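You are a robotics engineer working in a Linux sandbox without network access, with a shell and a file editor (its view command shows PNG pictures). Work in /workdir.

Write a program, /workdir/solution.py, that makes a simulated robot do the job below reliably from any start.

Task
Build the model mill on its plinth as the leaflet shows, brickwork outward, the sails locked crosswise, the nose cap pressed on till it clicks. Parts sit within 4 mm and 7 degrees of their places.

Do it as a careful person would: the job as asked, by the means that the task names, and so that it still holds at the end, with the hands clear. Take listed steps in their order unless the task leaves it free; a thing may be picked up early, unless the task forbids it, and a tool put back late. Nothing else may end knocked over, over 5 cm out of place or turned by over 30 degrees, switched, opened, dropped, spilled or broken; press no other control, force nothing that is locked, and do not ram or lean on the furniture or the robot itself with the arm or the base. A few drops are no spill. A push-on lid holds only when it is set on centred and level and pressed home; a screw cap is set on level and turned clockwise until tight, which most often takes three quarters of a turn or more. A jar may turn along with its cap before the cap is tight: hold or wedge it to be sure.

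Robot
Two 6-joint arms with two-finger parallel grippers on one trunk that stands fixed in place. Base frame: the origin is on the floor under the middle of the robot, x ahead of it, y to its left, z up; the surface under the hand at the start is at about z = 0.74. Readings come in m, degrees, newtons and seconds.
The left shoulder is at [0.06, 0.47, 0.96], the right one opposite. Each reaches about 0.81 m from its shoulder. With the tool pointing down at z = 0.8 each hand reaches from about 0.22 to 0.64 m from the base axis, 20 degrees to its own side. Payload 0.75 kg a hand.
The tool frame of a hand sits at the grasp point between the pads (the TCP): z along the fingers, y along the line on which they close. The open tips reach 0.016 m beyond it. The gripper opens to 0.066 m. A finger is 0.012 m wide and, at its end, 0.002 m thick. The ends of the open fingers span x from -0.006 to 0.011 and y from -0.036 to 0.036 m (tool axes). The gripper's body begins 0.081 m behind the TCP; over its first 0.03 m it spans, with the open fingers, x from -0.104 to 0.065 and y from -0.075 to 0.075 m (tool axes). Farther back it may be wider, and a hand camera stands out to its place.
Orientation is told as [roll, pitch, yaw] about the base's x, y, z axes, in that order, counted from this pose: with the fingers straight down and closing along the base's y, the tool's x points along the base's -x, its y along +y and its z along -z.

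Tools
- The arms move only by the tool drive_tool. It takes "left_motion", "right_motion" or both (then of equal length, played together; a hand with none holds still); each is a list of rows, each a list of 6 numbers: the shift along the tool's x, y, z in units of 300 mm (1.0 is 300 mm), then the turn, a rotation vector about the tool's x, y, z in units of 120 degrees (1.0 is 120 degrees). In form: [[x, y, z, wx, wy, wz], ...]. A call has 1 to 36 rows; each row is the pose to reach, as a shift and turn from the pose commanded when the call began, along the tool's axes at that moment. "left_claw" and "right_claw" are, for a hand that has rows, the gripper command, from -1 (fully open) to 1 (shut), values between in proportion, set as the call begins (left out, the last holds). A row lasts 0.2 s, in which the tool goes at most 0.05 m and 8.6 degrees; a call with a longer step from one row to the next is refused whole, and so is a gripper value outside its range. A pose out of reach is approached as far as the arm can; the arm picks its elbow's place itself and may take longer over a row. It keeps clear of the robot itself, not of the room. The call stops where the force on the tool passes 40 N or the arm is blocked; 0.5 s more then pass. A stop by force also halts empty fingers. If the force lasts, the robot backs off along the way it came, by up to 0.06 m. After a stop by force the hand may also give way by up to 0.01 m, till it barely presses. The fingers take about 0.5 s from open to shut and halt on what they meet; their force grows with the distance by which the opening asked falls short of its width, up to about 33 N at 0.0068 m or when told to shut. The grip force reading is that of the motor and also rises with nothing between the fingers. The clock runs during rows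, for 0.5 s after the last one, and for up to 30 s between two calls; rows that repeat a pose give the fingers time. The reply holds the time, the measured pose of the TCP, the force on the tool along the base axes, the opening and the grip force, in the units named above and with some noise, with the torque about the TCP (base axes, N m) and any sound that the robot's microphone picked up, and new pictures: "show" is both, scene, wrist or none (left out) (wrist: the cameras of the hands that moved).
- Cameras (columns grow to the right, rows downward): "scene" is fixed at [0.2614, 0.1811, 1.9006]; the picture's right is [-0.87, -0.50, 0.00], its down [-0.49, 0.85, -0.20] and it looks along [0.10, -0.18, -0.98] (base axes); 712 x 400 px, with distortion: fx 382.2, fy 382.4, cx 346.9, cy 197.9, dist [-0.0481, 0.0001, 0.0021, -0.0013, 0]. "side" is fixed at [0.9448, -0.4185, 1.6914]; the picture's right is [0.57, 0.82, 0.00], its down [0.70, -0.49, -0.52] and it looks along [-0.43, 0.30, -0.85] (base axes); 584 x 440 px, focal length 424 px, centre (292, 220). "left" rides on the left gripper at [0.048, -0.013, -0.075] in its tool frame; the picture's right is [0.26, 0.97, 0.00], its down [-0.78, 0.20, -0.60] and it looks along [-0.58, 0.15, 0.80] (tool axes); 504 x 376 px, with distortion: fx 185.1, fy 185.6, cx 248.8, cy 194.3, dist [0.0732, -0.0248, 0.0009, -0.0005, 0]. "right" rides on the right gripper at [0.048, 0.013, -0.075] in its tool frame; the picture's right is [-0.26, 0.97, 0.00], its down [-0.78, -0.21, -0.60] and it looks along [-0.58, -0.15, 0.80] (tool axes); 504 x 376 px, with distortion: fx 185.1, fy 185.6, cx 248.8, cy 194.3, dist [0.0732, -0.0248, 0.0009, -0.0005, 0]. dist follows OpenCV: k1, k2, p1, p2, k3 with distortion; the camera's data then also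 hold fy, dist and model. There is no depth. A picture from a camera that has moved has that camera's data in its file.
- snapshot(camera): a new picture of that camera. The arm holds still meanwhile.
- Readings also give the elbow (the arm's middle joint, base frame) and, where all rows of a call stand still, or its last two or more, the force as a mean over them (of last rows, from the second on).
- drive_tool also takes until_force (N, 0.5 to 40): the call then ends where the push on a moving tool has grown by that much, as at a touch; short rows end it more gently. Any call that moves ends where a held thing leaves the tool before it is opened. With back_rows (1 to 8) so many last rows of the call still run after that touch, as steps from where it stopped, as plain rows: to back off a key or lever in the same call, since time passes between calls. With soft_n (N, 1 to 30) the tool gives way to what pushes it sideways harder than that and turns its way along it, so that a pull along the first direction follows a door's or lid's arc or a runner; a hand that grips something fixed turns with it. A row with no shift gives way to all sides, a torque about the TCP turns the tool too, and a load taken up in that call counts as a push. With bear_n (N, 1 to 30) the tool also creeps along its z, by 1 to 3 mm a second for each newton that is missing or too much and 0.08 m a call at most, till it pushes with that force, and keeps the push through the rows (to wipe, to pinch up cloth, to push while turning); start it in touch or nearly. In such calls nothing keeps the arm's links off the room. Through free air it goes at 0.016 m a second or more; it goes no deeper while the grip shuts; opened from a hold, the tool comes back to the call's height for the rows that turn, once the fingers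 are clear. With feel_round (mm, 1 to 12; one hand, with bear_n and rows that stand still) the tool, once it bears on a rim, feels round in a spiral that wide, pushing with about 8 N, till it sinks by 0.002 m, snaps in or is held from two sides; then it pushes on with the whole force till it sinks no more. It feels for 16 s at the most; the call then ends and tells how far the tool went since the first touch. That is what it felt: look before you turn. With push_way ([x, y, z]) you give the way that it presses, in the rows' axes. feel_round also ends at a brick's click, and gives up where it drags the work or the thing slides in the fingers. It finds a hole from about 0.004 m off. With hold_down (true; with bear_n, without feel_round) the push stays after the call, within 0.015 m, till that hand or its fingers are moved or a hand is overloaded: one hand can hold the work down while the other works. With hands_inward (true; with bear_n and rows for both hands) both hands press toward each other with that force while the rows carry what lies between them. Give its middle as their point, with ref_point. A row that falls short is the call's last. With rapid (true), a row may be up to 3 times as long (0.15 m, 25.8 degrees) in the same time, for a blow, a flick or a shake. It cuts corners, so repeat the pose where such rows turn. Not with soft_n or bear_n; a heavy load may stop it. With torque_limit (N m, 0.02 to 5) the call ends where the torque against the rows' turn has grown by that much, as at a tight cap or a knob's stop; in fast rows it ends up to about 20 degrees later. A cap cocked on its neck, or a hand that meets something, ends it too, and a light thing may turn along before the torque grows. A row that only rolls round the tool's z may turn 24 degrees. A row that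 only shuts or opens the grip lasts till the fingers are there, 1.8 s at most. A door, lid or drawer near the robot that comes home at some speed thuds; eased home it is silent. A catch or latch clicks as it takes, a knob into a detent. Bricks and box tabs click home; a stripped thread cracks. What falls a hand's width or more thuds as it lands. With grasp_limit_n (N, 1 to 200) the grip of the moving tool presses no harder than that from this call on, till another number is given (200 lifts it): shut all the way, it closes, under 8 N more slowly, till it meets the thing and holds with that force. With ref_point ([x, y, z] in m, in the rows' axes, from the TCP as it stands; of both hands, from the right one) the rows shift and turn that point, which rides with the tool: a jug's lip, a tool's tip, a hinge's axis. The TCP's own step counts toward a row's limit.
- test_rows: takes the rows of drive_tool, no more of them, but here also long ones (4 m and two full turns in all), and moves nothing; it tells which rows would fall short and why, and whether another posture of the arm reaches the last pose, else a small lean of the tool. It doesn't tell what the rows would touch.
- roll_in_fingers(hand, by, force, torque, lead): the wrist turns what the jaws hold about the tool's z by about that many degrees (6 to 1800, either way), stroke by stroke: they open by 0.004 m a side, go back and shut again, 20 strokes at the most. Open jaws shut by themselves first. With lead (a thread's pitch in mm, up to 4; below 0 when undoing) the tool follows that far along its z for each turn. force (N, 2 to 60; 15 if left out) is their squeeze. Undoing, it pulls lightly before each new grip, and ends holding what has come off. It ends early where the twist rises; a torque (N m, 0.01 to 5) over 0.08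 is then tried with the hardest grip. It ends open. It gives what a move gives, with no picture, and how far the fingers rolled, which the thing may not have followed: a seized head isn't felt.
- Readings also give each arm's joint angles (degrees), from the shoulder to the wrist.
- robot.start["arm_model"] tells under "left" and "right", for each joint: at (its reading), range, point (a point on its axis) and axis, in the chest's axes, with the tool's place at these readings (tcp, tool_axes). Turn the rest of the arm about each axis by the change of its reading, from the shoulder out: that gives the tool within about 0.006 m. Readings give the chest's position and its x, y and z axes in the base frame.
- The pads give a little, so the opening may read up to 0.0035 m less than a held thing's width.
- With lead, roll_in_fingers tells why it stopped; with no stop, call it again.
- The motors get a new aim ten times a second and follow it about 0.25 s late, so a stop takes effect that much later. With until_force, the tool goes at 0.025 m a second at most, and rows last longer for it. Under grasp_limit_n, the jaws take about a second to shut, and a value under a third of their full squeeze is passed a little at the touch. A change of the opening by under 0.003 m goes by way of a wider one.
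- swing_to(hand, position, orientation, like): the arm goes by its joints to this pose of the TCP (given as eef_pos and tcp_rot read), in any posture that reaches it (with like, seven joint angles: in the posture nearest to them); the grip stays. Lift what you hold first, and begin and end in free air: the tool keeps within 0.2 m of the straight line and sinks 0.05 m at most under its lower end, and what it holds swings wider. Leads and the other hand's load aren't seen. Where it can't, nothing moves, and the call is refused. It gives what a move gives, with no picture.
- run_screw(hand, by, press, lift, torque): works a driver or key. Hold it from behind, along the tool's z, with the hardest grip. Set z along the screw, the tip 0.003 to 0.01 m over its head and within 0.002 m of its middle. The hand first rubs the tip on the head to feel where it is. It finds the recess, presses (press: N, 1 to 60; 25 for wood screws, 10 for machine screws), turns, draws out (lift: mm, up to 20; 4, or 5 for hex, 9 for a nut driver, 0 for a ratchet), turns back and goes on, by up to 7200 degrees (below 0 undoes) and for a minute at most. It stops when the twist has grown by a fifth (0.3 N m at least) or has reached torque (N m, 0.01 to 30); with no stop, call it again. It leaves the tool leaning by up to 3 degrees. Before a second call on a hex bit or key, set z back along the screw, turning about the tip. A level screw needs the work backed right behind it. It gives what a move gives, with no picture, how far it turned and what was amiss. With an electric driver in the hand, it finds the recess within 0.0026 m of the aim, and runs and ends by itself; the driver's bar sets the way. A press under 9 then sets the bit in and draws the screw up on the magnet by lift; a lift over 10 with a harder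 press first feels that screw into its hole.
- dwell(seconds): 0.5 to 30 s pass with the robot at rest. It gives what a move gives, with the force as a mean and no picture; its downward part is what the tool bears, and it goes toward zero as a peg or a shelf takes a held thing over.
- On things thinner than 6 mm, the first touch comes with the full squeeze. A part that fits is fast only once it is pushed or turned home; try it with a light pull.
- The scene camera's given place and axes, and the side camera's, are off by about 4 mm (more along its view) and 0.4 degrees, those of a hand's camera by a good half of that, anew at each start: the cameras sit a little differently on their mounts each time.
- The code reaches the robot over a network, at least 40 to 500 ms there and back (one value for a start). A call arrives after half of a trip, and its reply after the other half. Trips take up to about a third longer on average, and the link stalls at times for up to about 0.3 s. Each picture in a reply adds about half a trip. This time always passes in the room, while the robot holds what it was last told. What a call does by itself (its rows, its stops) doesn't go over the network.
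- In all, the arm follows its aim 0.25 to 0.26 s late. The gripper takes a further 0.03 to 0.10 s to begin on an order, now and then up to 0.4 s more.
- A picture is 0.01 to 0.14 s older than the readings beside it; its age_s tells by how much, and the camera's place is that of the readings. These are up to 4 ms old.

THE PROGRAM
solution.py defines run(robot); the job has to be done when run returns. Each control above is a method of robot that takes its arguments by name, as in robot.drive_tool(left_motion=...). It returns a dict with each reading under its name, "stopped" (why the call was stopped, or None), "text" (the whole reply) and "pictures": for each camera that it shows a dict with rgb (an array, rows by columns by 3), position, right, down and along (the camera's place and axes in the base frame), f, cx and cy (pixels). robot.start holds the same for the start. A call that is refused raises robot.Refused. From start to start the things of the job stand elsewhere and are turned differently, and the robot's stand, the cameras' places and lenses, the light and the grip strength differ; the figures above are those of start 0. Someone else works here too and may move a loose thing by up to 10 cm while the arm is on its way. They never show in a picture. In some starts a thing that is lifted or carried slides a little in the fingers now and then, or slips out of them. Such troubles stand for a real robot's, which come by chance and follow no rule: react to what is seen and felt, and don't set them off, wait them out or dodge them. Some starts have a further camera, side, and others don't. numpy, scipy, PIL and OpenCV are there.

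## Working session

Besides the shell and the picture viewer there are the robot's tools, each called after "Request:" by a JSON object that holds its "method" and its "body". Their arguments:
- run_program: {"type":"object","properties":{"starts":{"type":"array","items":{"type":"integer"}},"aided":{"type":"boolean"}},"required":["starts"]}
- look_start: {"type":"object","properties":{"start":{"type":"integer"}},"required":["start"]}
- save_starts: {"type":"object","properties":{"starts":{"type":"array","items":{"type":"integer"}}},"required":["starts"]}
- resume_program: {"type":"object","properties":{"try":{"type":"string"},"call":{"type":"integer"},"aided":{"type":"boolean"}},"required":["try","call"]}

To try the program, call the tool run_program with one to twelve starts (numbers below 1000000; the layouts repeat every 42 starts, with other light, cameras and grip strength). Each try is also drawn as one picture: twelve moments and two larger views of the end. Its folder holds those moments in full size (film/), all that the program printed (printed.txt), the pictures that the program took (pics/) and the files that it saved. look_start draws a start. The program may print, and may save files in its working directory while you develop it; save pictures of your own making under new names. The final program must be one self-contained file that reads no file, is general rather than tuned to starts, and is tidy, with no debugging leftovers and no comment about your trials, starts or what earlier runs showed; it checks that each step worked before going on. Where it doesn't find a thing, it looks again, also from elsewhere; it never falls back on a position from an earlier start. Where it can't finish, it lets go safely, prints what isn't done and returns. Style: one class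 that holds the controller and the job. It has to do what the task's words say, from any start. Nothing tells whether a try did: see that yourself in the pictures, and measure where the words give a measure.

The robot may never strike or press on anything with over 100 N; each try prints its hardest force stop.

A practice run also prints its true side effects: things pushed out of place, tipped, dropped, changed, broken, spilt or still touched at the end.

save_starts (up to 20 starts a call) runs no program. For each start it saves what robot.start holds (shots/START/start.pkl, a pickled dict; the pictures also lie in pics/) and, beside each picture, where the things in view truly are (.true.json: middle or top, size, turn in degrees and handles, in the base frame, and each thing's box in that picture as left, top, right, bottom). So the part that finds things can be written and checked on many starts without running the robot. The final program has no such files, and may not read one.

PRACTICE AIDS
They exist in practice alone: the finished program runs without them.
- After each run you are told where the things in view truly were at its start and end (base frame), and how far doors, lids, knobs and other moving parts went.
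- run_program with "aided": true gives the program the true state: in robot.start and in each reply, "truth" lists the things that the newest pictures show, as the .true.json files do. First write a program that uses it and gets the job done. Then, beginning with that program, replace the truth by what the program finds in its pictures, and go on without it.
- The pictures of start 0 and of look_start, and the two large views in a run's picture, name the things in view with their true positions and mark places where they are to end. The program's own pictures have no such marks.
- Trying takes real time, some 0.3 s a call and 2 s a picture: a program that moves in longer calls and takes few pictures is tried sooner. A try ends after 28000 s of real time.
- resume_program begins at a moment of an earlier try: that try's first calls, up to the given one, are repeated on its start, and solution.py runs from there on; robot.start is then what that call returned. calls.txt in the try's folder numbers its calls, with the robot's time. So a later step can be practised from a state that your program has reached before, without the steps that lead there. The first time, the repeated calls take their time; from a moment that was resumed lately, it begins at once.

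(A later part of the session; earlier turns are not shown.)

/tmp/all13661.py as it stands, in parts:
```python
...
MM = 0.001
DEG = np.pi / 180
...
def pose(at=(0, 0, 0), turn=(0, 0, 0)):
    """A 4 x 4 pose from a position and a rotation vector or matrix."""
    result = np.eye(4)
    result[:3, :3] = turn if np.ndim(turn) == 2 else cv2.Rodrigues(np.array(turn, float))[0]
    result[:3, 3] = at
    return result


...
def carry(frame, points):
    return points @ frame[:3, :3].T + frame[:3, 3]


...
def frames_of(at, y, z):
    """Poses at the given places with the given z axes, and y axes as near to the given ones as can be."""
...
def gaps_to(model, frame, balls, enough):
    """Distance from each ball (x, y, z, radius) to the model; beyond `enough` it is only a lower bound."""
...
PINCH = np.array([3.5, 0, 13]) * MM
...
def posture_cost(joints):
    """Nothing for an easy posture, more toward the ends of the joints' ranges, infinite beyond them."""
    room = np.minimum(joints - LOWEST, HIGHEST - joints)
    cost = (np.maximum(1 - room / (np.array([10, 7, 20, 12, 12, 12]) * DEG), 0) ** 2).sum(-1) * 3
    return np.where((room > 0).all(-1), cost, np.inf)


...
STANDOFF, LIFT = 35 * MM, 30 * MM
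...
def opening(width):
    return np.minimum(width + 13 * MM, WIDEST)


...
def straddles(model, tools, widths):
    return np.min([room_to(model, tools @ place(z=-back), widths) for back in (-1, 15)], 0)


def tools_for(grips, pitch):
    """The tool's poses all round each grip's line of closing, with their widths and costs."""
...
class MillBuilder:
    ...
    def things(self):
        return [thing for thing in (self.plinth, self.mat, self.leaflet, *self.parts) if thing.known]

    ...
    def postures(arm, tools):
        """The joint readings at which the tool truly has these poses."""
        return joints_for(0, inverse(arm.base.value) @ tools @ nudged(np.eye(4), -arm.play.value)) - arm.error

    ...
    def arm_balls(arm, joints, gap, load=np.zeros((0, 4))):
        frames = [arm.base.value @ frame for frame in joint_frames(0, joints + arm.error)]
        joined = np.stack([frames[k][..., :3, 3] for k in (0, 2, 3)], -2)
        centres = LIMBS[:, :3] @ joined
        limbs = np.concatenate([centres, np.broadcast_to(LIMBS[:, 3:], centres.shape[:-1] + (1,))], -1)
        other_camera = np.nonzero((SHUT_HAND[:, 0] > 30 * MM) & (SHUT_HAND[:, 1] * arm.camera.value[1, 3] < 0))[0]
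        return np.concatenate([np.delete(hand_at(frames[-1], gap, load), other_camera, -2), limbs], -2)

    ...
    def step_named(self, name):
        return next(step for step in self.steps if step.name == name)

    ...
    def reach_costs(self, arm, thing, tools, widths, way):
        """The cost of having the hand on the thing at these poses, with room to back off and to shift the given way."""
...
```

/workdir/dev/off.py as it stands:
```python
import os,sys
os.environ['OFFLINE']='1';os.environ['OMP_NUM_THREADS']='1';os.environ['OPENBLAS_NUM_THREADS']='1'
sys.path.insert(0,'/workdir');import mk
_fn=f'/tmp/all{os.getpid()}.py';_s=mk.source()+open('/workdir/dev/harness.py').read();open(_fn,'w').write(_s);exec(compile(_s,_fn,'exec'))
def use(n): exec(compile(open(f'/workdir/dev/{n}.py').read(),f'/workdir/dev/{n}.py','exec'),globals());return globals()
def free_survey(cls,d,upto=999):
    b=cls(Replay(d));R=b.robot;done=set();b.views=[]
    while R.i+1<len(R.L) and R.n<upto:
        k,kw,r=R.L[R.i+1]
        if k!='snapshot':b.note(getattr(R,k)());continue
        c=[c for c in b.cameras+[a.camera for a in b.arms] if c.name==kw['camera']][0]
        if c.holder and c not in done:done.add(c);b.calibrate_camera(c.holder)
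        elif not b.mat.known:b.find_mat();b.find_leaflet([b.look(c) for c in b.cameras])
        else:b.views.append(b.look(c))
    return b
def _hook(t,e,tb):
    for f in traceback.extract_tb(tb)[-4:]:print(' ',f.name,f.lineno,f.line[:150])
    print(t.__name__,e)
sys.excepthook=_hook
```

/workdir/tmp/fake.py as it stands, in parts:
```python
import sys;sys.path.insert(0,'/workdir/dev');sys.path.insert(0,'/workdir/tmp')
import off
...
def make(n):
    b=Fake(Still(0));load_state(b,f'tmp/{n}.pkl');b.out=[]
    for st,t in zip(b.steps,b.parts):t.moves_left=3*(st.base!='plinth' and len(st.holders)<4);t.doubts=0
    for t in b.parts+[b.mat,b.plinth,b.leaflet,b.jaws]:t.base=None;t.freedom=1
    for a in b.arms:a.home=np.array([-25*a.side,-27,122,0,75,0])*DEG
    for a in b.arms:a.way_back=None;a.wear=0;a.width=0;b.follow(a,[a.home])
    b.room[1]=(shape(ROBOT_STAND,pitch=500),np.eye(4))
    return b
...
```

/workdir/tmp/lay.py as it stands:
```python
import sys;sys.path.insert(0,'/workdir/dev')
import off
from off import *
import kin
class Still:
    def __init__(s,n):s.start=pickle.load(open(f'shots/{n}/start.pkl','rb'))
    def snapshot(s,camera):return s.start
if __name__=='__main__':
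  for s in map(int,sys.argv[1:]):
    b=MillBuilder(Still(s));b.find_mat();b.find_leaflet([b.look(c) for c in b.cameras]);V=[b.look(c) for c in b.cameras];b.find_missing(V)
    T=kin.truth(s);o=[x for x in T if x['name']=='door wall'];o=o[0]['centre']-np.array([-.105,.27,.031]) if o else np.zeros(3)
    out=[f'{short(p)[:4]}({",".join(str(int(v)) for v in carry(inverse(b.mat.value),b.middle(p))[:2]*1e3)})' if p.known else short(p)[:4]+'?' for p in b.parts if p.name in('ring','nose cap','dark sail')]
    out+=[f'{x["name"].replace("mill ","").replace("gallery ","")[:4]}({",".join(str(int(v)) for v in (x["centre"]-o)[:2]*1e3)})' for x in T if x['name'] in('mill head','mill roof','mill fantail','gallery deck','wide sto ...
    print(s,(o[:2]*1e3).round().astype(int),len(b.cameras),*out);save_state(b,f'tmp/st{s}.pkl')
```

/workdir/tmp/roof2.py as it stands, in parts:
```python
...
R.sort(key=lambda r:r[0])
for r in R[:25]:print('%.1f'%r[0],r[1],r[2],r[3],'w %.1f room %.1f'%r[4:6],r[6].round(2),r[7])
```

```bash
cd /workdir; cat > tmp/roof5.py <<'E'
import sys;sys.path.insert(0,'/workdir/tmp')
from fake import *
b=make('sv37');st=b.step_named('roof');t=b.parts[b.steps.index(st)];m=t.model
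b.parts[b.steps.index(b.step_named('fantail'))].known=False;b.failures=0
print(b.mat.value[:3,3],t.value.round(3),[a.shoulder for a in b.arms])
F=t.value if t.value[0,0]>0 else t.value@m.likenesses[1]
for arm in b.arms:
  for px in (-22,-10,0):
    p=carry(F,np.array([px,0,10])*MM);print(arm.name,px,p.round(3))
    for pitch in (15,20,25,30,35,40,45,50):
        row=''
        for az in range(-70,71,5):
            z=np.array([np.cos(pitch*DEG)*np.cos(az*DEG),np.cos(pitch*DEG)*np.sin(az*DEG),-np.sin(pitch*DEG)])
            T=frames_of(p,np.cross(Z,z),z)@np.array([pose(turn=Z*r*DEG) for r in range(-180,180,10)])@pose(-PINCH)
            ok=np.isfinite(posture_cost(b.postures(arm,T)))
            c=b.reach_costs(arm,t,T,np.full(len(T),44*MM),Z*LIFT)
            row+=' ..' if not ok.any() else ' xx' if not np.isfinite(c).any() else '%3d'%(c<12).sum()
        print('%3d'%pitch,row)
print('   ',''.join('%3d'%abs(a) for a in range(-70,71,5)))
E
python3 tmp/roof5.py; grep -n -E "roof|TROUBLE" runs/026_start163/log.txt | head -40 | cut -c1-200
```

```text
[ 0.5314 -0.0015  0.7515] [[ 0.992 -0.129 -0.012  0.66 ]
 [ 0.128  0.991 -0.024  0.018]
 [ 0.015  0.022  1.     0.763]
 [ 0.     0.     0.     1.   ]] [array([0.06, 0.47, 0.96]), array([ 0.06, -0.47,  0.96])]
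left -22 [0.638 0.015 0.772]
 15  .. .. .. xx xx xx .. .. xx xx xx .. .. .. .. .. .. .. .. .. .. .. .. .. .. .. .. .. ..
 20  .. .. xx xx xx xx .. xx xx xx xx xx .. .. .. .. .. .. .. .. .. .. .. .. .. .. .. .. ..
 25  .. xx xx xx .. .. .. .. .. xx xx xx .. .. .. .. .. .. .. .. .. .. .. .. .. .. .. .. ..
 30  .. xx xx xx .. .. .. .. .. .. xx xx .. .. .. .. .. .. .. .. .. .. .. .. .. .. .. .. ..
 35  .. xx xx xx .. .. .. .. .. xx xx xx .. .. .. .. .. .. .. .. .. .. .. .. .. .. .. .. ..
 40  .. .. xx  0  0 xx .. xx xx xx  0 xx .. .. .. .. .. .. .. .. .. .. .. .. .. .. .. .. ..
 45  .. .. .. xx  0  1  3  4  3  3 xx .. .. .. .. .. .. .. .. .. .. .. .. .. .. .. .. .. ..
 50  .. .. .. .. .. .. .. .. .. .. .. .. .. .. .. .. .. .. .. .. .. .. .. .. .. .. .. .. ..
left -10 [0.65  0.017 0.772]
 15  .. .. .. .. xx xx .. .. xx xx .. .. .. .. .. .. .. .. .. .. .. .. .. .. .. .. .. .. ..
 20  .. .. .. xx xx xx .. xx xx xx xx .. .. .. .. .. .. .. .. .. .. .. .. .. .. .. .. .. ..
 25  .. .. xx xx .. .. .. .. .. xx xx .. .. .. .. .. .. .. .. .. .. .. .. .. .. .. .. .. ..
 30  .. .. xx xx .. .. .. .. .. .. xx .. .. .. .. .. .. .. .. .. .. .. .. .. .. .. .. .. ..
 35  .. .. .. xx xx .. .. .. .. xx xx .. .. .. .. .. .. .. .. .. .. .. .. .. .. .. .. .. ..
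 40  .. .. .. xx xx xx xx xx xx  0 .. .. .. .. .. .. .. .. .. .. .. .. .. .. .. .. .. .. ..
 45  .. .. .. .. .. xx xx  0 .. .. .. .. .. .. .. .. .. .. .. .. .. .. .. .. .. .. .. .. ..
 50  .. .. .. .. .. .. .. .. .. .. .. .. .. .. .. .. .. .. .. .. .. .. .. .. .. .. .. .. ..
left 0 [0.66  0.018 0.773]
 15  .. .. .. .. .. .. .. .. .. .. .. .. .. .. .. .. .. .. .. .. .. .. .. .. .. .. .. .. ..
 20  .. .. .. .. xx xx .. .. xx xx .. .. .. .. .. .. .. .. .. .. .. .. .. .. .. .. .. .. ..
 25  .. .. .. .. .. .. .. .. .. .. .. .. .. .. .. .. .. .. .. .. .. .. .. .. .. .. .. .. ..
 30  .. .. .. .. .. .. .. .. .. .. .. .. .. .. .. .. .. .. .. .. .. .. .. .. .. .. .. .. ..
 35  .. .. .. .. xx .. .. .. .. xx .. .. .. .. .. .. .. .. .. .. .. .. .. .. .. .. .. .. ..
 40  .. .. .. .. .. xx xx xx xx .. .. .. .. .. .. .. .. .. .. .. .. .. .. .. .. .. .. .. ..
 45  .. .. .. .. .. .. .. .. .. .. .. .. .. .. .. .. .. .. .. .. .. .. .. .. .. .. .. .. ..
 50  .. .. .. .. .. .. .. .. .. .. .. .. .. .. .. .. .. .. .. .. .. .. .. .. .. .. .. .. ..
right -22 [0.638 0.015 0.772]
 15  .. .. .. .. .. .. .. .. .. .. .. .. .. .. .. .. .. .. .. .. .. .. .. .. .. .. .. .. ..
 20  .. .. .. .. .. .. .. .. .. .. .. .. .. .. .. .. .. .. .. .. .. .. .. .. .. .. .. .. ..
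 25  .. .. .. .. .. .. .. .. .. .. .. .. .. .. .. .. .. .. .. .. .. .. .. .. .. .. .. .. ..
 30  .. .. .. .. .. .. .. .. .. .. .. .. .. .. .. .. .. .. .. .. .. .. .. .. .. .. .. .. ..
 35  .. .. .. .. .. .. .. .. .. .. .. .. .. .. .. .. .. .. .. .. .. .. .. .. .. .. .. .. ..
 40  .. .. .. .. .. .. .. .. .. .. .. .. .. .. .. .. .. .. .. .. .. .. .. .. .. .. .. .. ..
 45  .. .. .. .. .. .. .. .. .. .. .. .. .. .. .. .. .. .. .. .. .. .. .. .. .. .. .. .. ..
 50  .. .. .. .. .. .. .. .. .. .. .. .. .. .. .. .. .. .. .. .. .. .. .. .. .. .. .. .. ..
right -10 [0.65  0.017 0.772]
 15  .. .. .. .. .. .. .. .. .. .. .. .. .. .. .. .. .. .. .. .. .. .. .. .. .. .. .. .. ..
 20  .. .. .. .. .. .. .. .. .. .. .. .. .. .. .. .. .. .. .. .. .. .. .. .. .. .. .. .. ..
 25  .. .. .. .. .. .. .. .. .. .. .. .. .. .. .. .. .. .. .. .. .. .. .. .. .. .. .. .. ..
 30  .. .. .. .. .. .. .. .. .. .. .. .. .. .. .. .. .. .. .. .. .. .. .. .. .. .. .. .. ..
 35  .. .. .. .. .. .. .. .. .. .. .. .. .. .. .. .. .. .. .. .. .. .. .. .. .. .. .. .. ..
 40  .. .. .. .. .. .. .. .. .. .. .. .. .. .. .. .. .. .. .. .. .. .. .. .. .. .. .. .. ..
 45  .. .. .. .. .. .. .. .. .. .. .. .. .. .. .. .. .. .. .. .. .. .. .. .. .. .. .. .. ..
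 50  .. .. .. .. .. .. .. .. .. .. .. .. .. .. .. .. .. .. .. .. .. .. .. .. .. .. .. .. ..
right 0 [0.66  0.018 0.773]
 15  .. .. .. .. .. .. .. .. .. .. .. .. .. .. .. .. .. .. .. .. .. .. .. .. .. .. .. .. ..
 20  .. .. .. .. .. .. .. .. .. .. .. .. .. .. .. .. .. .. .. .. .. .. .. .. .. .. .. .. ..
 25  .. .. .. .. .. .. .. .. .. .. .. .. .. .. .. .. .. .. .. .. .. .. .. .. .. .. .. .. ..
 30  .. .. .. .. .. .. .. .. .. .. .. .. .. .. .. .. .. .. .. .. .. .. .. .. .. .. .. .. ..
 35  .. .. .. .. .. .. .. .. .. .. .. .. .. .. .. .. .. .. .. .. .. .. .. .. .. .. .. .. ..
 40  .. .. .. .. .. .. .. .. .. .. .. .. .. .. .. .. .. .. .. .. .. .. .. .. .. .. .. .. ..
 45  .. .. .. .. .. .. .. .. .. .. .. .. .. .. .. .. .. .. .. .. .. .. .. .. .. .. .. .. ..
 50  .. .. .. .. .. .. .. .. .. .. .. .. .. .. .. .. .. .. .. .. .. .. .. .. .. .. .. .. ..
     70 65 60 55 50 45 40 35 30 25 20 15 10  5  0  5 10 15 20 25 30 35 40 45 50 55 60 65 70
78:[120 t254 c81]   look l mat:.89 roof:.86
79:[120 t254 c81]   look l mat:.74 roof:.69
80:[120 t254 c81]  inspect roof 0.75 [0.2 -0.2 -0.2 -0.2 0.0 -0.1] at [128.4 19.6 19.5] up [0.0 0.0 1.0]
81:[120 t254 c81]  take left roof cost 25.4 w 45 slant 0 at [-17.1 4.8 15.4] dir [0.6 -0.4 -0.7]
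82:[124 t264 c81]   look l mat:.88 roof:.80
83:[126 t266 c82]   look l mat:.83 roof:.75
84:[128 t268 c82]   look l mat:.80 roof:.60
86:[132 t273 c82] TROUBLE the fingers missed the roof add/look_ahead/pick_up/take/take/close_on
88:[137 t288 c87]   look l mat:.87 roof:.09
89:[139 t292 c88]   look l mat:.82 roof:.09
90:[139 t292 c90]   look l mat:.87 roof:.91
91:[139 t292 c90]   look l mat:.82 roof:.65
92:[139 t292 c90]  inspect roof 0.76 [25.5 -7.0 0.6 -6.3 38.8 -160.5] at [156.3 12.0 18.8] up [0.0 -0.5 0.9]
93:[139 t292 c90] TROUBLE no grasp was found for the roof add/look_ahead/pick_up/choose_pick
316:[508 t844 c135] TROUBLE the back railing does not sit in its place add/fit/fit
551:[893 t1463 c187] STEP roof
554:[897 t1476 c190]   look l mat:.83 roof:.88
555:[897 t1476 c190]   look l mat:.81 righwall:.49 roof:.81
556:[897 t1476 c190]  inspect roof 0.79 [0.1 0.8 0.1 1.2 -0.3 -0.4] at [156.5 11.8 18.6] up [0.0 -0.5 0.9]
557:[897 t1476 c190] TROUBLE no grasp was found for the roof add/fetch/pick_up/choose_pick
558:[897 t1476 c190] STEP roof
561:[901 t1486 c193]   look l mat:.82 roof:.81
562:[901 t1486 c193]   look l fronrail:.38 mat:.86 roof:.76
563:[901 t1486 c193]  inspect roof 0.78 [-0.3 0.3 -0.1 0.0 0.2 0.5] at [156.8 11.8 18.7] up [-0.0 -0.5 0.9]
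564:[901 t1486 c193] TROUBLE no grasp was found for the roof add/fetch/pick_up/choose_pick
565:[901 t1486 c193] STEP roof
568:[906 t1497 c196]   look l fronrail:.36 mat:.87 roof:.71 deck:.49
569:[906 t1497 c196]   look l mat:.87 roof:.82
570:[906 t1497 c196]  inspect roof 0.74 [0.3 -0.1 -0.2 0.1 -0.1 -0.2] at [156.3 11.7 18.7] up [0.0 -0.5 0.9]
571:[906 t1497 c197] TROUBLE no grasp was found for the roof add/fetch/pick_up/choose_pick
572:[906 t1497 c197] STEP roof
575:[911 t1511 c199]   look l mat:.91 roof:.79 fronrail:.34 backrail:.41
576:[911 t1511 c199]   look l mat:.85 righwall:.25 roof:.80
577:[911 t1511 c199]  inspect roof 0.78 [0.3 -0.2 0.0 -0.4 -0.0 -0.1] at [156.1 11.8 18.8] up [0.0 -0.5 0.9]
578:[911 t1511 c200] TROUBLE no grasp was found for the roof add/fetch/pick_up/choose_pick
579:[911 t1511 c200] STEP roof
582:[917 t1526 c201]   look l mat:.88 roof:.81 backrail:.38
583:[917 t1526 c202]   look l mat:.80 roof:.80
584:[917 t1526 c202]  inspect roof 0.79 [0.2 -0.0 -0.1 0.1 0.0 0.1] at [156.0 11.9 18.7] up [0.0 -0.5 0.9]
585:[917 t1526 c202] TROUBLE no grasp was found for the roof add/fetch/pick_up/choose_pick
```

```bash
cd /workdir; cat > tmp/roof6.py <<'E'
import sys;sys.path.insert(0,'/workdir/tmp')
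from fake import *
b=make('sv37');st=b.step_named('roof');t=b.parts[b.steps.index(st)];m=t.model
b.parts[b.steps.index(b.step_named('fantail'))].known=False;b.failures=0
F=t.value if t.value[0,0]>0 else t.value@m.likenesses[1]
F=pose(F[:3,3],Z*np.arctan2(F[1,0],F[0,0]))
arm=b.arms[0]
prof=np.array([(22.9,0),(22.9,9.4),(14.8,21.1),(0,27.9)])
def grip(tilt):
    u=np.array([np.cos(tilt*DEG),np.sin(tilt*DEG)]);a=np.array([-22.9,0])
    for p,q in zip(prof,prof[1:]):
        s,w=np.linalg.solve(np.c_[q-p,-u],a-p)
        if 0<=s<=1:return a+u*w/2,u,w
def about(p,r):return pose(np.array(p)*MM,r)@pose(-np.array(p)*MM)
for name,G in (('upright',F),('tipped near',F@about((-12,0,-11.2),-Y*36*DEG))):
  print(name)
  for tilt in (24,30,36,42):
    c,u,w=grip(tilt)
    for x in (0,-8,-13,-18,-22):
        line=np.array([0,-u[0],u[1]]);pt=np.array([x,-c[0],c[1]])
        T,W,_=tools_for([(pt,line,w,0)],2)
        room=np.minimum(straddles(m,T,opening(W)),straddles(m,T,W))
        P=b.postures(arm,G@T);ok=np.isfinite(posture_cost(P))
        if not ok.any():print(tilt,x,'unreach');continue
        T,W,P,room=T[ok],W[ok],P[ok],room[ok]
        cost=b.reach_costs(arm,t,G@T,W,Z*LIFT)
        balls=b.arm_balls(arm,P,opening(W))
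        gaps={th.name:gaps_to(th.model,th.value,balls.reshape(-1,4),.02).reshape(len(T),-1) for th in b.things() if th is not t}
        tot=np.min([g.min(1) for g in gaps.values()],0);k=tot.argmax()
        print(tilt,x,'w%.1f'%w,'n',len(T),'cost %.1f'%cost.min(),'room %.1f'%(room[k]*1e3),(G@T[k])[:3,2].round(2),(P[k]/DEG).round(),{n:(round(g[k].min()*1e3,1),int(g[k].argmin())) for n,g in gaps.items() if g[k].min()<.002})
E
python3 tmp/roof6.py
```

```text
upright
24 0 unreach
24 -8 unreach
24 -13 unreach
24 -18 unreach
24 -22 w43.8 n 6 cost inf room -1.8 [ 0.73 -0.2  -0.66] [-44.  70.  38.  40.  34. -88.] {'plinth': (np.float64(-7.7), 45), 'mat': (np.float64(-3.9), 31)}
30 0 unreach
30 -8 w42.8 n 14 cost inf room -1.6 [ 0.66 -0.31 -0.68] [-40.  70.  37.  23.  29. -74.] {'plinth': (np.float64(-4.8), 57), 'mat': (np.float64(-2.2), 4), 'wide storey': (np.float64(1.9), 77)}
30 -13 w42.8 n 22 cost 47.9 room -1.5 [ 0.61 -0.34 -0.72] [-39.  70.  36.  13.  32. -65.] {'plinth': (np.float64(-3.4), 57), 'mat': (np.float64(1.2), 39), 'wide storey': (np.float64(0.4), 81)}
30 -18 w42.8 n 26 cost inf room -1.5 [ 0.58 -0.35 -0.73] [-39.  69.  36.  10.  33. -62.] {'plinth': (np.float64(-5.5), 51), 'mat': (np.float64(-1.4), 31), 'wide storey': (np.float64(1.3), 77)}
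30 -22 w42.8 n 32 cost inf room -1.5 [ 0.52 -0.38 -0.76] [-38.  70.  33.   2.  37. -55.] {'plinth': (np.float64(-4.9), 45), 'mat': (np.float64(-2.4), 31), 'wide storey': (np.float64(1.4), 77)}
36 0 w40.0 n 23 cost inf room -3.4 [ 0.62 -0.41 -0.67] [-37.  70.  39.   6.  25. -61.] {'plinth': (np.float64(-3.3), 63), 'mat': (np.float64(-7.1), 13), 'wide storey': (np.float64(-7.9), 81)}
36 -8 w40.0 n 30 cost inf room -3.4 [ 0.64 -0.4  -0.65] [-38.  67.  44.  15.  21. -70.] {'plinth': (np.float64(-6.4), 57), 'mat': (np.float64(-2.2), 4), 'wide storey': (np.float64(-7.4), 76)}
36 -13 w40.0 n 34 cost inf room -3.2 [ 0.5  -0.47 -0.73] [-36.  69.  36. -10.  32. -46.] {'plinth': (np.float64(-3.4), 57), 'mat': (np.float64(1.5), 7), 'wide storey': (np.float64(-6.6), 81)}
36 -18 w40.0 n 38 cost inf room -3.1 [ 0.47 -0.48 -0.74] [-36.  69.  36. -13.  33. -43.] {'plinth': (np.float64(-4.7), 51), 'mat': (np.float64(-0.7), 31), 'wide storey': (np.float64(-5.3), 81)}
36 -22 w40.0 n 40 cost inf room -3.1 [ 0.44 -0.49 -0.75] [-35.  69.  36. -15.  35. -41.] {'plinth': (np.float64(-5.3), 51), 'mat': (np.float64(-2.4), 31), 'wide storey': (np.float64(-4.2), 77)}
42 0 w38.0 n 17 cost inf room -3.0 [ 0.81 -0.33 -0.48] [ -41.   68.   51.   84.   18. -143.] {'plinth': (np.float64(-15.4), 63), 'mat': (np.float64(-6.8), 4), 'wide storey': (np.float64(-11.4), 76)}
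42 -8 w38.0 n 22 cost inf room -3.0 [ 0.81 -0.33 -0.48] [ -42.   66.   54.   89.   18. -148.] {'plinth': (np.float64(-15.4), 63), 'mat': (np.float64(-6.1), 69), 'wide storey': (np.float64(-8.8), 77)}
42 -13 w38.0 n 25 cost inf room -2.4 [ 0.42 -0.58 -0.7 ] [-33.  69.  39. -30.  32. 151.] {'plinth': (np.float64(-5.2), 52), 'mat': (np.float64(1.6), 0), 'wide storey': (np.float64(-14.8), 78)}
42 -18 w38.0 n 27 cost inf room -2.6 [ 0.42 -0.58 -0.7 ] [-33.  68.  39. -30.  32. -29.] {'plinth': (np.float64(-5.1), 57), 'mat': (np.float64(-0.5), 31), 'wide storey': (np.float64(-13.9), 80)}
42 -22 w38.0 n 28 cost inf room -2.6 [ 0.51 -0.54 -0.67] [-36.  64.  51. -25.  20. 146.] {'plinth': (np.float64(-13.3), 84), 'mat': (np.float64(-3.5), 24), 'wide storey': (np.float64(-13.4), 78)}
tipped near
24 0 w43.8 n 27 cost 5.9 room -1.4 [ 0.69 -0.32 -0.65] [-41.  68.  43.  31.  25. -65.] {'plinth': (np.float64(0.4), 71), 'mat': (np.float64(-0.6), 5), 'wide storey': (np.float64(0.7), 81)}
24 -8 w43.8 n 31 cost 6.7 room -1.3 [ 0.58 -0.33 -0.74] [-40.  70.  35.  12.  34. -47.] {'plinth': (np.float64(-0.6), 51)}
24 -13 w43.8 n 32 cost inf room -1.3 [ 0.58 -0.33 -0.74] [-40.  69.  37.  13.  33. -48.] {'plinth': (np.float64(-5.5), 51), 'mat': (np.float64(-0.4), 7)}
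24 -18 w43.8 n 34 cost inf room -1.3 [ 0.56 -0.34 -0.76] [-40.  70.  36.  10.  35. -45.] {'plinth': (np.float64(-8.8), 51), 'mat': (np.float64(-3.2), 7), 'wide storey': (np.float64(1.6), 81)}
24 -22 w43.8 n 34 cost inf room -1.3 [ 0.56 -0.34 -0.76] [-40.  69.  38.  10.  34. -46.] {'plinth': (np.float64(-11.1), 51), 'mat': (np.float64(-5.6), 7), 'wide storey': (np.float64(0.4), 81)}
30 0 w42.8 n 26 cost 27.5 room -1.4 [ 0.51 -0.44 -0.74] [-37.  70.  34.  -5.  34. -30.] {'mat': (np.float64(-1.2), 5), 'wide storey': (np.float64(0.9), 81)}
30 -8 w42.8 n 26 cost inf room -1.4 [ 0.51 -0.44 -0.74] [-37.  69.  38.  -5.  32. -31.] {'plinth': (np.float64(-0.5), 57), 'wide storey': (np.float64(-3.8), 81)}
30 -13 w42.8 n 27 cost inf room -1.4 [ 0.48 -0.44 -0.76] [-37.  69.  36.  -7.  34. -29.] {'plinth': (np.float64(-3.3), 57), 'mat': (np.float64(-0.6), 7), 'wide storey': (np.float64(-4.3), 81)}
30 -18 w42.8 n 27 cost inf room -1.4 [ 0.45 -0.44 -0.78] [-37.  70.  34.  -8.  37. -28.] {'plinth': (np.float64(-6.5), 51), 'mat': (np.float64(-3.5), 7), 'wide storey': (np.float64(-4.5), 81)}
30 -22 w42.8 n 29 cost inf room -1.4 [ 0.45 -0.44 -0.78] [-37.  70.  36.  -8.  36. -28.] {'plinth': (np.float64(-9.7), 51), 'mat': (np.float64(-5.8), 7), 'wide storey': (np.float64(-4.4), 81)}
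36 0 w40.0 n 16 cost inf room -2.5 [ 0.46 -0.53 -0.71] [-35.  69.  38. -20.  31. -15.] {'mat': (np.float64(-1.6), 5), 'wide storey': (np.float64(-4.7), 80)}
36 -8 w40.0 n 13 cost inf room -2.6 [ 0.43 -0.53 -0.73] [-35.  69.  37. -21.  33. -14.] {'plinth': (np.float64(0.4), 57), 'mat': (np.float64(1.9), 7), 'wide storey': (np.float64(-7.7), 80)}
36 -13 w40.0 n 14 cost inf room -2.6 [ 0.4  -0.53 -0.75] [-35.  70.  35. -22.  36. -14.] {'plinth': (np.float64(-3.2), 57), 'mat': (np.float64(-0.9), 7), 'wide storey': (np.float64(-8.6), 80)}
36 -18 w40.0 n 14 cost inf room -2.6 [ 0.4  -0.53 -0.75] [-35.  69.  38. -22.  35. -13.] {'plinth': (np.float64(-7.5), 57), 'mat': (np.float64(-3.9), 7), 'wide storey': (np.float64(-12.0), 80)}
36 -22 w40.0 n 14 cost inf room -2.7 [ 0.37 -0.53 -0.76] [-35.  70.  35. -22.  38. -13.] {'plinth': (np.float64(-9.1), 57), 'mat': (np.float64(-6.1), 7), 'wide storey': (np.float64(-12.3), 80)}
42 0 w38.0 n 17 cost inf room -2.2 [ 0.4  -0.62 -0.68] [-32.  69.  39. -35.  33.   0.] {'mat': (np.float64(-2.0), 5), 'wide storey': (np.float64(-11.2), 80)}
42 -8 w38.0 n 18 cost inf room -2.2 [ 0.37 -0.62 -0.69] [-32.  69.  38. -35.  35.   0.] {'plinth': (np.float64(1.3), 57), 'mat': (np.float64(1.3), 28), 'wide storey': (np.float64(-14.2), 80)}
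42 -13 w38.0 n 21 cost inf room -2.3 [ 0.34 -0.62 -0.71] [-32.  70.  36. -34.  38.  -1.] {'plinth': (np.float64(-2.4), 57), 'mat': (np.float64(-1.3), 7), 'wide storey': (np.float64(-14.8), 80)}
42 -18 w38.0 n 20 cost inf room -2.3 [ 0.34 -0.62 -0.71] [-33.  69.  39. -35.  36.   0.] {'plinth': (np.float64(-7.3), 57), 'mat': (np.float64(-4.2), 7), 'wide storey': (np.float64(-17.9), 80)}
42 -22 w38.0 n 20 cost inf room -2.3 [ 0.34 -0.62 -0.71] [-33.  69.  40. -36.  35.   1.] {'plinth': (np.float64(-10.6), 57), 'mat': (np.float64(-6.6), 7), 'wide storey': (np.float64(-20.4), 80)}
```

```bash
cd /workdir; for s in 79 121 205 247 78 120; do echo == $s; grep -E "inspect roof|take .* roof|nudge|TROUBLE|took|gripped" runs/027_start$s/log.txt | head -12 | cut -c1-210; done; cat dev/exp_roof.py; cat dev/devcls.py
```

```text
== 79
[81 t162 c64]  took gap 38.4 38.6 [-1.2 0.2 0.6 2.2 1.6 -0.2]
[94 t195 c70]  inspect roof 0.78 [0.0 -0.0 -0.2 0.5 0.1 -0.1] at [128.3 19.7 19.4] up [0.0 0.0 1.0] az 7
[94 t195 c98]  nudge left at [-36.2 29.2 5.4] by [23.9 -16.3 0.0] [24.8 14.8] [2.6 -9.2 0.4 0.0 1.3 28.8]
[117 t271 c101]  inspect roof 0.79 [16.0 -12.3 -0.3 -3.0 0.2 14.5] at [145.4 10.1 19.0] up [-0.0 -0.0 1.0] az 21
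[117 t271 c114] TROUBLE no grasp was found for the roof pick_up
[121 t300 c123]  inspect roof 0.80 [-0.4 -0.1 0.7 0.2 -0.0 -0.0] at [145.1 9.9 19.5] up [-0.0 -0.0 1.0] az 21
[121 t300 c139] TROUBLE no grasp was found for the roof pick_up
[125 t327 c142]  inspect roof 0.76 [0.0 -0.2 -0.0 -0.6 0.2 -0.1] at [145.3 10.0 19.0] up [-0.0 -0.0 1.0] az 21
[125 t327 c156] TROUBLE no grasp was found for the roof pick_up
== 121
[114 t275 c109]  took gap 38.4 38.4 [-0.5 0.1 0.5 2.7 3.2 0.8]
[128 t313 c115]  inspect roof 0.73 [0.2 -0.3 -0.4 -0.3 0.2 -0.1] at [128.6 19.7 19.2] up [0.0 0.0 1.0] az 7
[128 t313 c143]  nudge left at [-22.0 35.5 3.5] by [10.1 -23.3 -0.0] [27.9 16.7] [2.3 -8.7 0.3 0.1 0.9 29.5]
[146 t377 c147]  inspect roof 0.75 [6.5 -11.2 -0.4 -2.3 0.3 11.0] at [136.2 9.2 18.9] up [0.0 -0.0 1.0] az 18
[146 t377 c162] TROUBLE no grasp was found for the roof pick_up
[150 t406 c168]  inspect roof 0.72 [-0.1 0.0 0.4 -0.1 -0.0 0.1] at [136.1 9.1 19.0] up [0.0 -0.0 1.0] az 18
[150 t406 c185]  nudge left at [-7.2 30.2 7.1] by [-7.0 -16.6 0.0] [30.8 29.2] [0.6 -5.0 -0.1 0.1 -0.2 12.7]
[169 t463 c188]  inspect roof 0.75 [0.1 -7.7 -0.7 -0.4 -0.6 8.0] at [138.6 1.5 18.8] up [0.0 -0.0 1.0] az 26
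[169 t463 c204] TROUBLE no grasp was found for the roof pick_up
[173 t491 c207]  inspect roof 0.78 [0.4 -0.2 0.0 -0.3 0.0 0.3] at [138.6 1.4 19.6] up [0.0 -0.0 1.0] az 26
[173 t491 c221]  nudge right at [-2.4 -35.2 15.1] by [-33.2 45.5 -0.0] [34.9 27.5] [3.9 7.9 0.1 -0.2 1.1 -54.9]
[194 t549 c225]  inspect roof 0.82 [-3.6 2.5 0.1 -5.7 -40.8 159.2] at [134.6 -1.5 18.6] up [-0.0 -0.5 0.9] az -170
== 205
[86 t169 c55]  took gap 38.2 38.2 [-1.5 0.2 -0.0 1.7 0.9 -0.4]
[99 t200 c61]  inspect roof 0.79 [-0.0 0.1 -0.0 -0.1 0.1 -0.1] at [128.2 19.8 19.7] up [0.0 0.0 1.0] az 7
[99 t200 c89]  nudge right at [-31.9 -19.8 12.1] by [28.4 -14.0 -0.0] [18.4 17.8] [8.2 2.0 -0.1 0.1 1.2 29.7]
[125 t273 c93]  inspect roof 0.68 [11.3 -1.7 0.2 1.1 1.3 32.7] at [139.7 19.3 19.8] up [0.0 0.1 1.0] az 39
[125 t273 c108] TROUBLE no grasp was found for the roof pick_up
[130 t307 c117]  inspect roof 0.74 [-0.0 -0.2 -0.3 0.0 -0.1 0.2] at [140.0 19.0 19.6] up [0.0 0.1 1.0] az 39
[130 t307 c134] TROUBLE no grasp was found for the roof pick_up
[136 t340 c138]  inspect roof 0.75 [0.2 -0.3 -0.6 -0.0 -0.4 0.0] at [140.2 19.2 19.0] up [0.0 0.1 1.0] az 39
[136 t340 c152] TROUBLE no grasp was found for the roof pick_up
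== 247
[88 t175 c64]  took gap 38.4 38.4 [0.1 0.1 0.8 3.4 1.0 -2.4]
[101 t208 c69]  inspect roof 0.80 [0.1 0.1 -0.3 -0.2 -0.0 0.1] at [128.2 19.6 19.4] up [-0.0 -0.0 1.0] az -173
[101 t208 c97]  nudge left at [-21.8 29.2 8.2] by [10.3 -14.2 -0.0] [24.4 19.1] [-0.8 5.2 0.2 -0.0 -0.7 15.3]
[118 t264 c100]  inspect roof 0.77 [-5.0 6.3 0.3 0.0 2.6 -170.5] at [134.1 14.3 19.6] up [0.0 0.0 1.0] az 16
[118 t264 c115]  nudge left at [-10.7 24.7 14.5] by [1.8 -17.8 -0.0] [30.4 26.9] [1.1 -6.3 0.0 0.1 0.1 20.1]
[135 t313 c119]  inspect roof 0.85 [0.4 -6.3 0.1 -0.5 45.1 -172.1] at [137.7 4.1 18.6] up [-0.0 -0.5 0.9] az -162
[135 t313 c135]  nudge right at [-12.8 -41.8 10.7] by [-10.1 28.1 0.0] [26.8 25.1] [-5.7 -2.9 -1.7 -0.0 -7.4 13.2]
[158 t375 c139]  inspect roof 0.73 [-1.6 -4.0 -2.0 0.1 14.1 -24.8] at [135.9 9.5 19.1] up [-0.0 -0.5 0.9] az 170
[158 t375 c155]  nudge left at [-12.4 34.3 14.1] by [-0.7 -20.3 0.0] [33.0 26.2] [1.2 6.1 3.5 -0.0 -15.0 26.3]
[178 t429 c158]  inspect roof 0.76 [-3.5 7.7 4.9 0.3 -7.3 13.0] at [139.1 -0.7 19.4] up [0.0 -0.5 0.9] az -175
[178 t429 c159] TROUBLE no grasp was found for the roof pick_up
[183 t448 c167]  inspect roof 0.88 [0.0 -0.2 -0.2 -0.4 0.0 0.0] at [138.9 -0.4 18.9] up [0.0 -0.5 0.9] az -175
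== 78
[84 t165 c72]  took gap 36.5 36.5 [0.5 0.9 -2.3 4.4 -1.5 2.9]
[96 t203 c89]  inspect roof 0.87 [0.1 -0.0 0.1 -0.9 -0.3 0.1] at [138.1 15.5 18.9] up [0.0 0.5 0.9] az -22
[96 t203 c90]  take left roof cost 18.8 w 43 slant 0 at [0.0 3.5 9.7] dir [0.5 -0.4 -0.8]
[111 t232 c90]  took gap 42.4 42.4 [-0.4 -0.0 -0.5 -0.2 -0.0 -0.3]
== 120
[85 t160 c79]  took gap 36.1 36.1 [0.6 0.1 -2.1 1.4 -3.0 0.7]
[96 t197 c96]  inspect roof 0.78 [-0.3 0.4 0.1 0.9 0.2 0.1] at [138.1 15.1 18.9] up [-0.0 -0.5 0.9] az 157
[96 t197 c97]  take left roof cost 18.9 w 43 slant 0 at [0.0 -3.5 9.7] dir [-0.5 0.4 -0.8]
[114 t227 c98]  took gap 42.2 42.2 [0.7 -0.1 0.3 -0.4 -0.1 -0.3]
class Roof(Dev):
    def job(s):
        s.attempt(s.survey,3);save_state(s,'state0000.pkl')
        s.attempt(lambda:s.look_ahead(s.steps[0]),6)
def run(robot):
    b=Roof(Rec(robot));guarded(b,b.job)
def short(t): return ''.join(w[:4] for w in t.name.replace('window ','').split())
def vec(v): return '['+' '.join(f'{x:.1f}' for x in v)+']'
class Dev(MillBuilder):
    limit=2500
    def say(s,*a): log(f'[{s.robot.n} t{s.robot.t:.0f} c{time.process_time():.0f}]',*a)
    def study(s,v,*f,**k):
        v=super().study(v,*f,**k);s.say('  look',v.camera.name[0],' '.join(f'{short(t)}:{x:.2f}'.replace('0.','.') for t,x in v.scores.items() if t in f or x<SURE or t is s.mat))
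        if not os.environ.get('OFFLINE') and (f or not hasattr(v,'saved')):
            v.saved=1;os.makedirs('ov',exist_ok=True);cv2.imwrite(f'ov/{v.n:04d}.jpg',overlay(s,v,2,set(v.scores)|set(f)))
        return v
    def snapshot(s,c):
        v=super().snapshot(c);v.n=s.robot.n;return v
    def note(s,r): s.last=r;super().note(r)
    def report(s,w,k):
        if w[:6]=='pushed':s.vig=w[7:10];s.pushed=mmdeg(twist_between(k.seat,k.arm.tool@inverse(k.grip)))[:3];return
        a=k.thing.holder;o=[w,vec(mmdeg(s.misfit(k.step,k.thing)))]
        if w=='saw':o+=['v'+s.vig,vec(s.pushed)]
        if w!='lined':o+=['base',vec(mmdeg(twist_between(s.base0,s.built[k.step.base].value)))]
        if w[:2]=='sq':
            b=s.other(a);o=[w,vec(mmdeg(twist_between(k.seat,s.where(k.thing)))),'brace',vec((b.tool-s.braced)[:3,3]*1e3),'F',vec(s.last[a.name+'_wrist_force']),vec(s.last[b.name+'_wrist_force'])]
        s.say(' ',*o)
    def brace(s,a): super().brace(a);s.braced=a.tool;s.say(f' braced cost {s.brace_costs.min():.1f} gap',f'{a.gap*1e3:.1f}',vec(a.joints/DEG))
    def fit(s,step,t):
        s.base0=s.built[step.base].value;save_state(s,f'state{s.robot.n:04d}.pkl');s.say(' fit',step.name,t.holder.name,vec(s.postures(t.holder,s.seat(step)@inverse(t.value))/DEG));super().fit(step,t)
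    def inspect(s,t):
        try:super().inspect(t)
        finally:
            if hasattr(s,'inspected'):s.say(' inspect',t.name,f'{s.inspected[0]:.2f}',vec(mmdeg(twist_between(s.inspected[2],t.value))),'at',s.spot(t));del s.inspected
    def spot(s,t): return vec(carry(inverse(s.mat.value),s.middle(t))*1e3)+' up '+vec(s.where(t)[2,:3])+' az %.0f'%(np.arctan2(*s.where(t)[1::-1,0])/DEG)
    def take(s,arm,t,g):
        s.say(' take',arm.name,t.name,f'cost {s.plan_cost[0]:.1f} w {g[1]*1e3:.0f} slant {g[2]/DEG:.0f} at',vec(carry(g[0],PINCH)*1e3),'dir',vec(g[0][:3,2]))
        try:super().take(arm,t,g)
        finally:s.say(' took gap',f'{getattr(s,"gripped",0)*1e3:.1f} {arm.gap*1e3:.1f}',vec(mmdeg(twist_between(g[0]@pose(PINCH),inverse(t.value)@pose(PINCH)))) if t.holder is arm else '')
    def nudge(s,t,arm,tool,shift):
        s.say(' nudge',arm.name,'at',vec((carry(t.value@tool,PINCH)-s.middle(t))*1e3),'by',vec(t.value[:3,:3]@shift*1e3),vec(s.nudge_plan[:2]),vec(mmdeg(twist_between(np.eye(4),s.nudge_plan[2]))));super().nudge(t,arm,tool,shift)
    def add(s,step):
        if s.robot.t>s.limit:raise TimeoutError('limit')
        s.say('STEP',step.name);save_state(s,f'state{s.robot.n:04d}.pkl');super().add(step);s.say('DONE',step.name,vec(mmdeg(twist_between(s.drawn_place(step),s.built[step.name].value))))
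    def change_grasp(s,t,f,tk): s.say(' change','pass' if tk else 'lay',vec(carry(inverse(s.mat.value),f[:3,3])*1e3),'up',vec(f[2,:3]));super().change_grasp(t,f,tk)
    def recover(s,t): s.say('TROUBLE',t,'/'.join(f.name for f in traceback.extract_tb(t.__traceback__)[3:]));o=sys.stdout;sys.stdout=None;super().recover(t);sys.stdout=o
    def search(s,t):
        s.say(' search',t.name);save_state(s,f'state{s.robot.n:04d}.pkl');super().search(t);s.say(' found',f'{t.score:.2f}',s.spot(t))
    def survey(s):
        super().survey();s.say('SURVEY',' '.join(f'{short(t)}:{t.score:.2f}'+'?'*(not t.known) for t in s.parts if t.score<.7))
def guarded(b,f):
    try:f()
    except TimeoutError:print('TIME')
    except Exception:log(traceback.format_exc());print('EXC',traceback.format_exc()[-300:])
    b.say('END',len(b.built)-1,list(b.built)[-1],resource.getrusage(0).ru_maxrss//1024)
```

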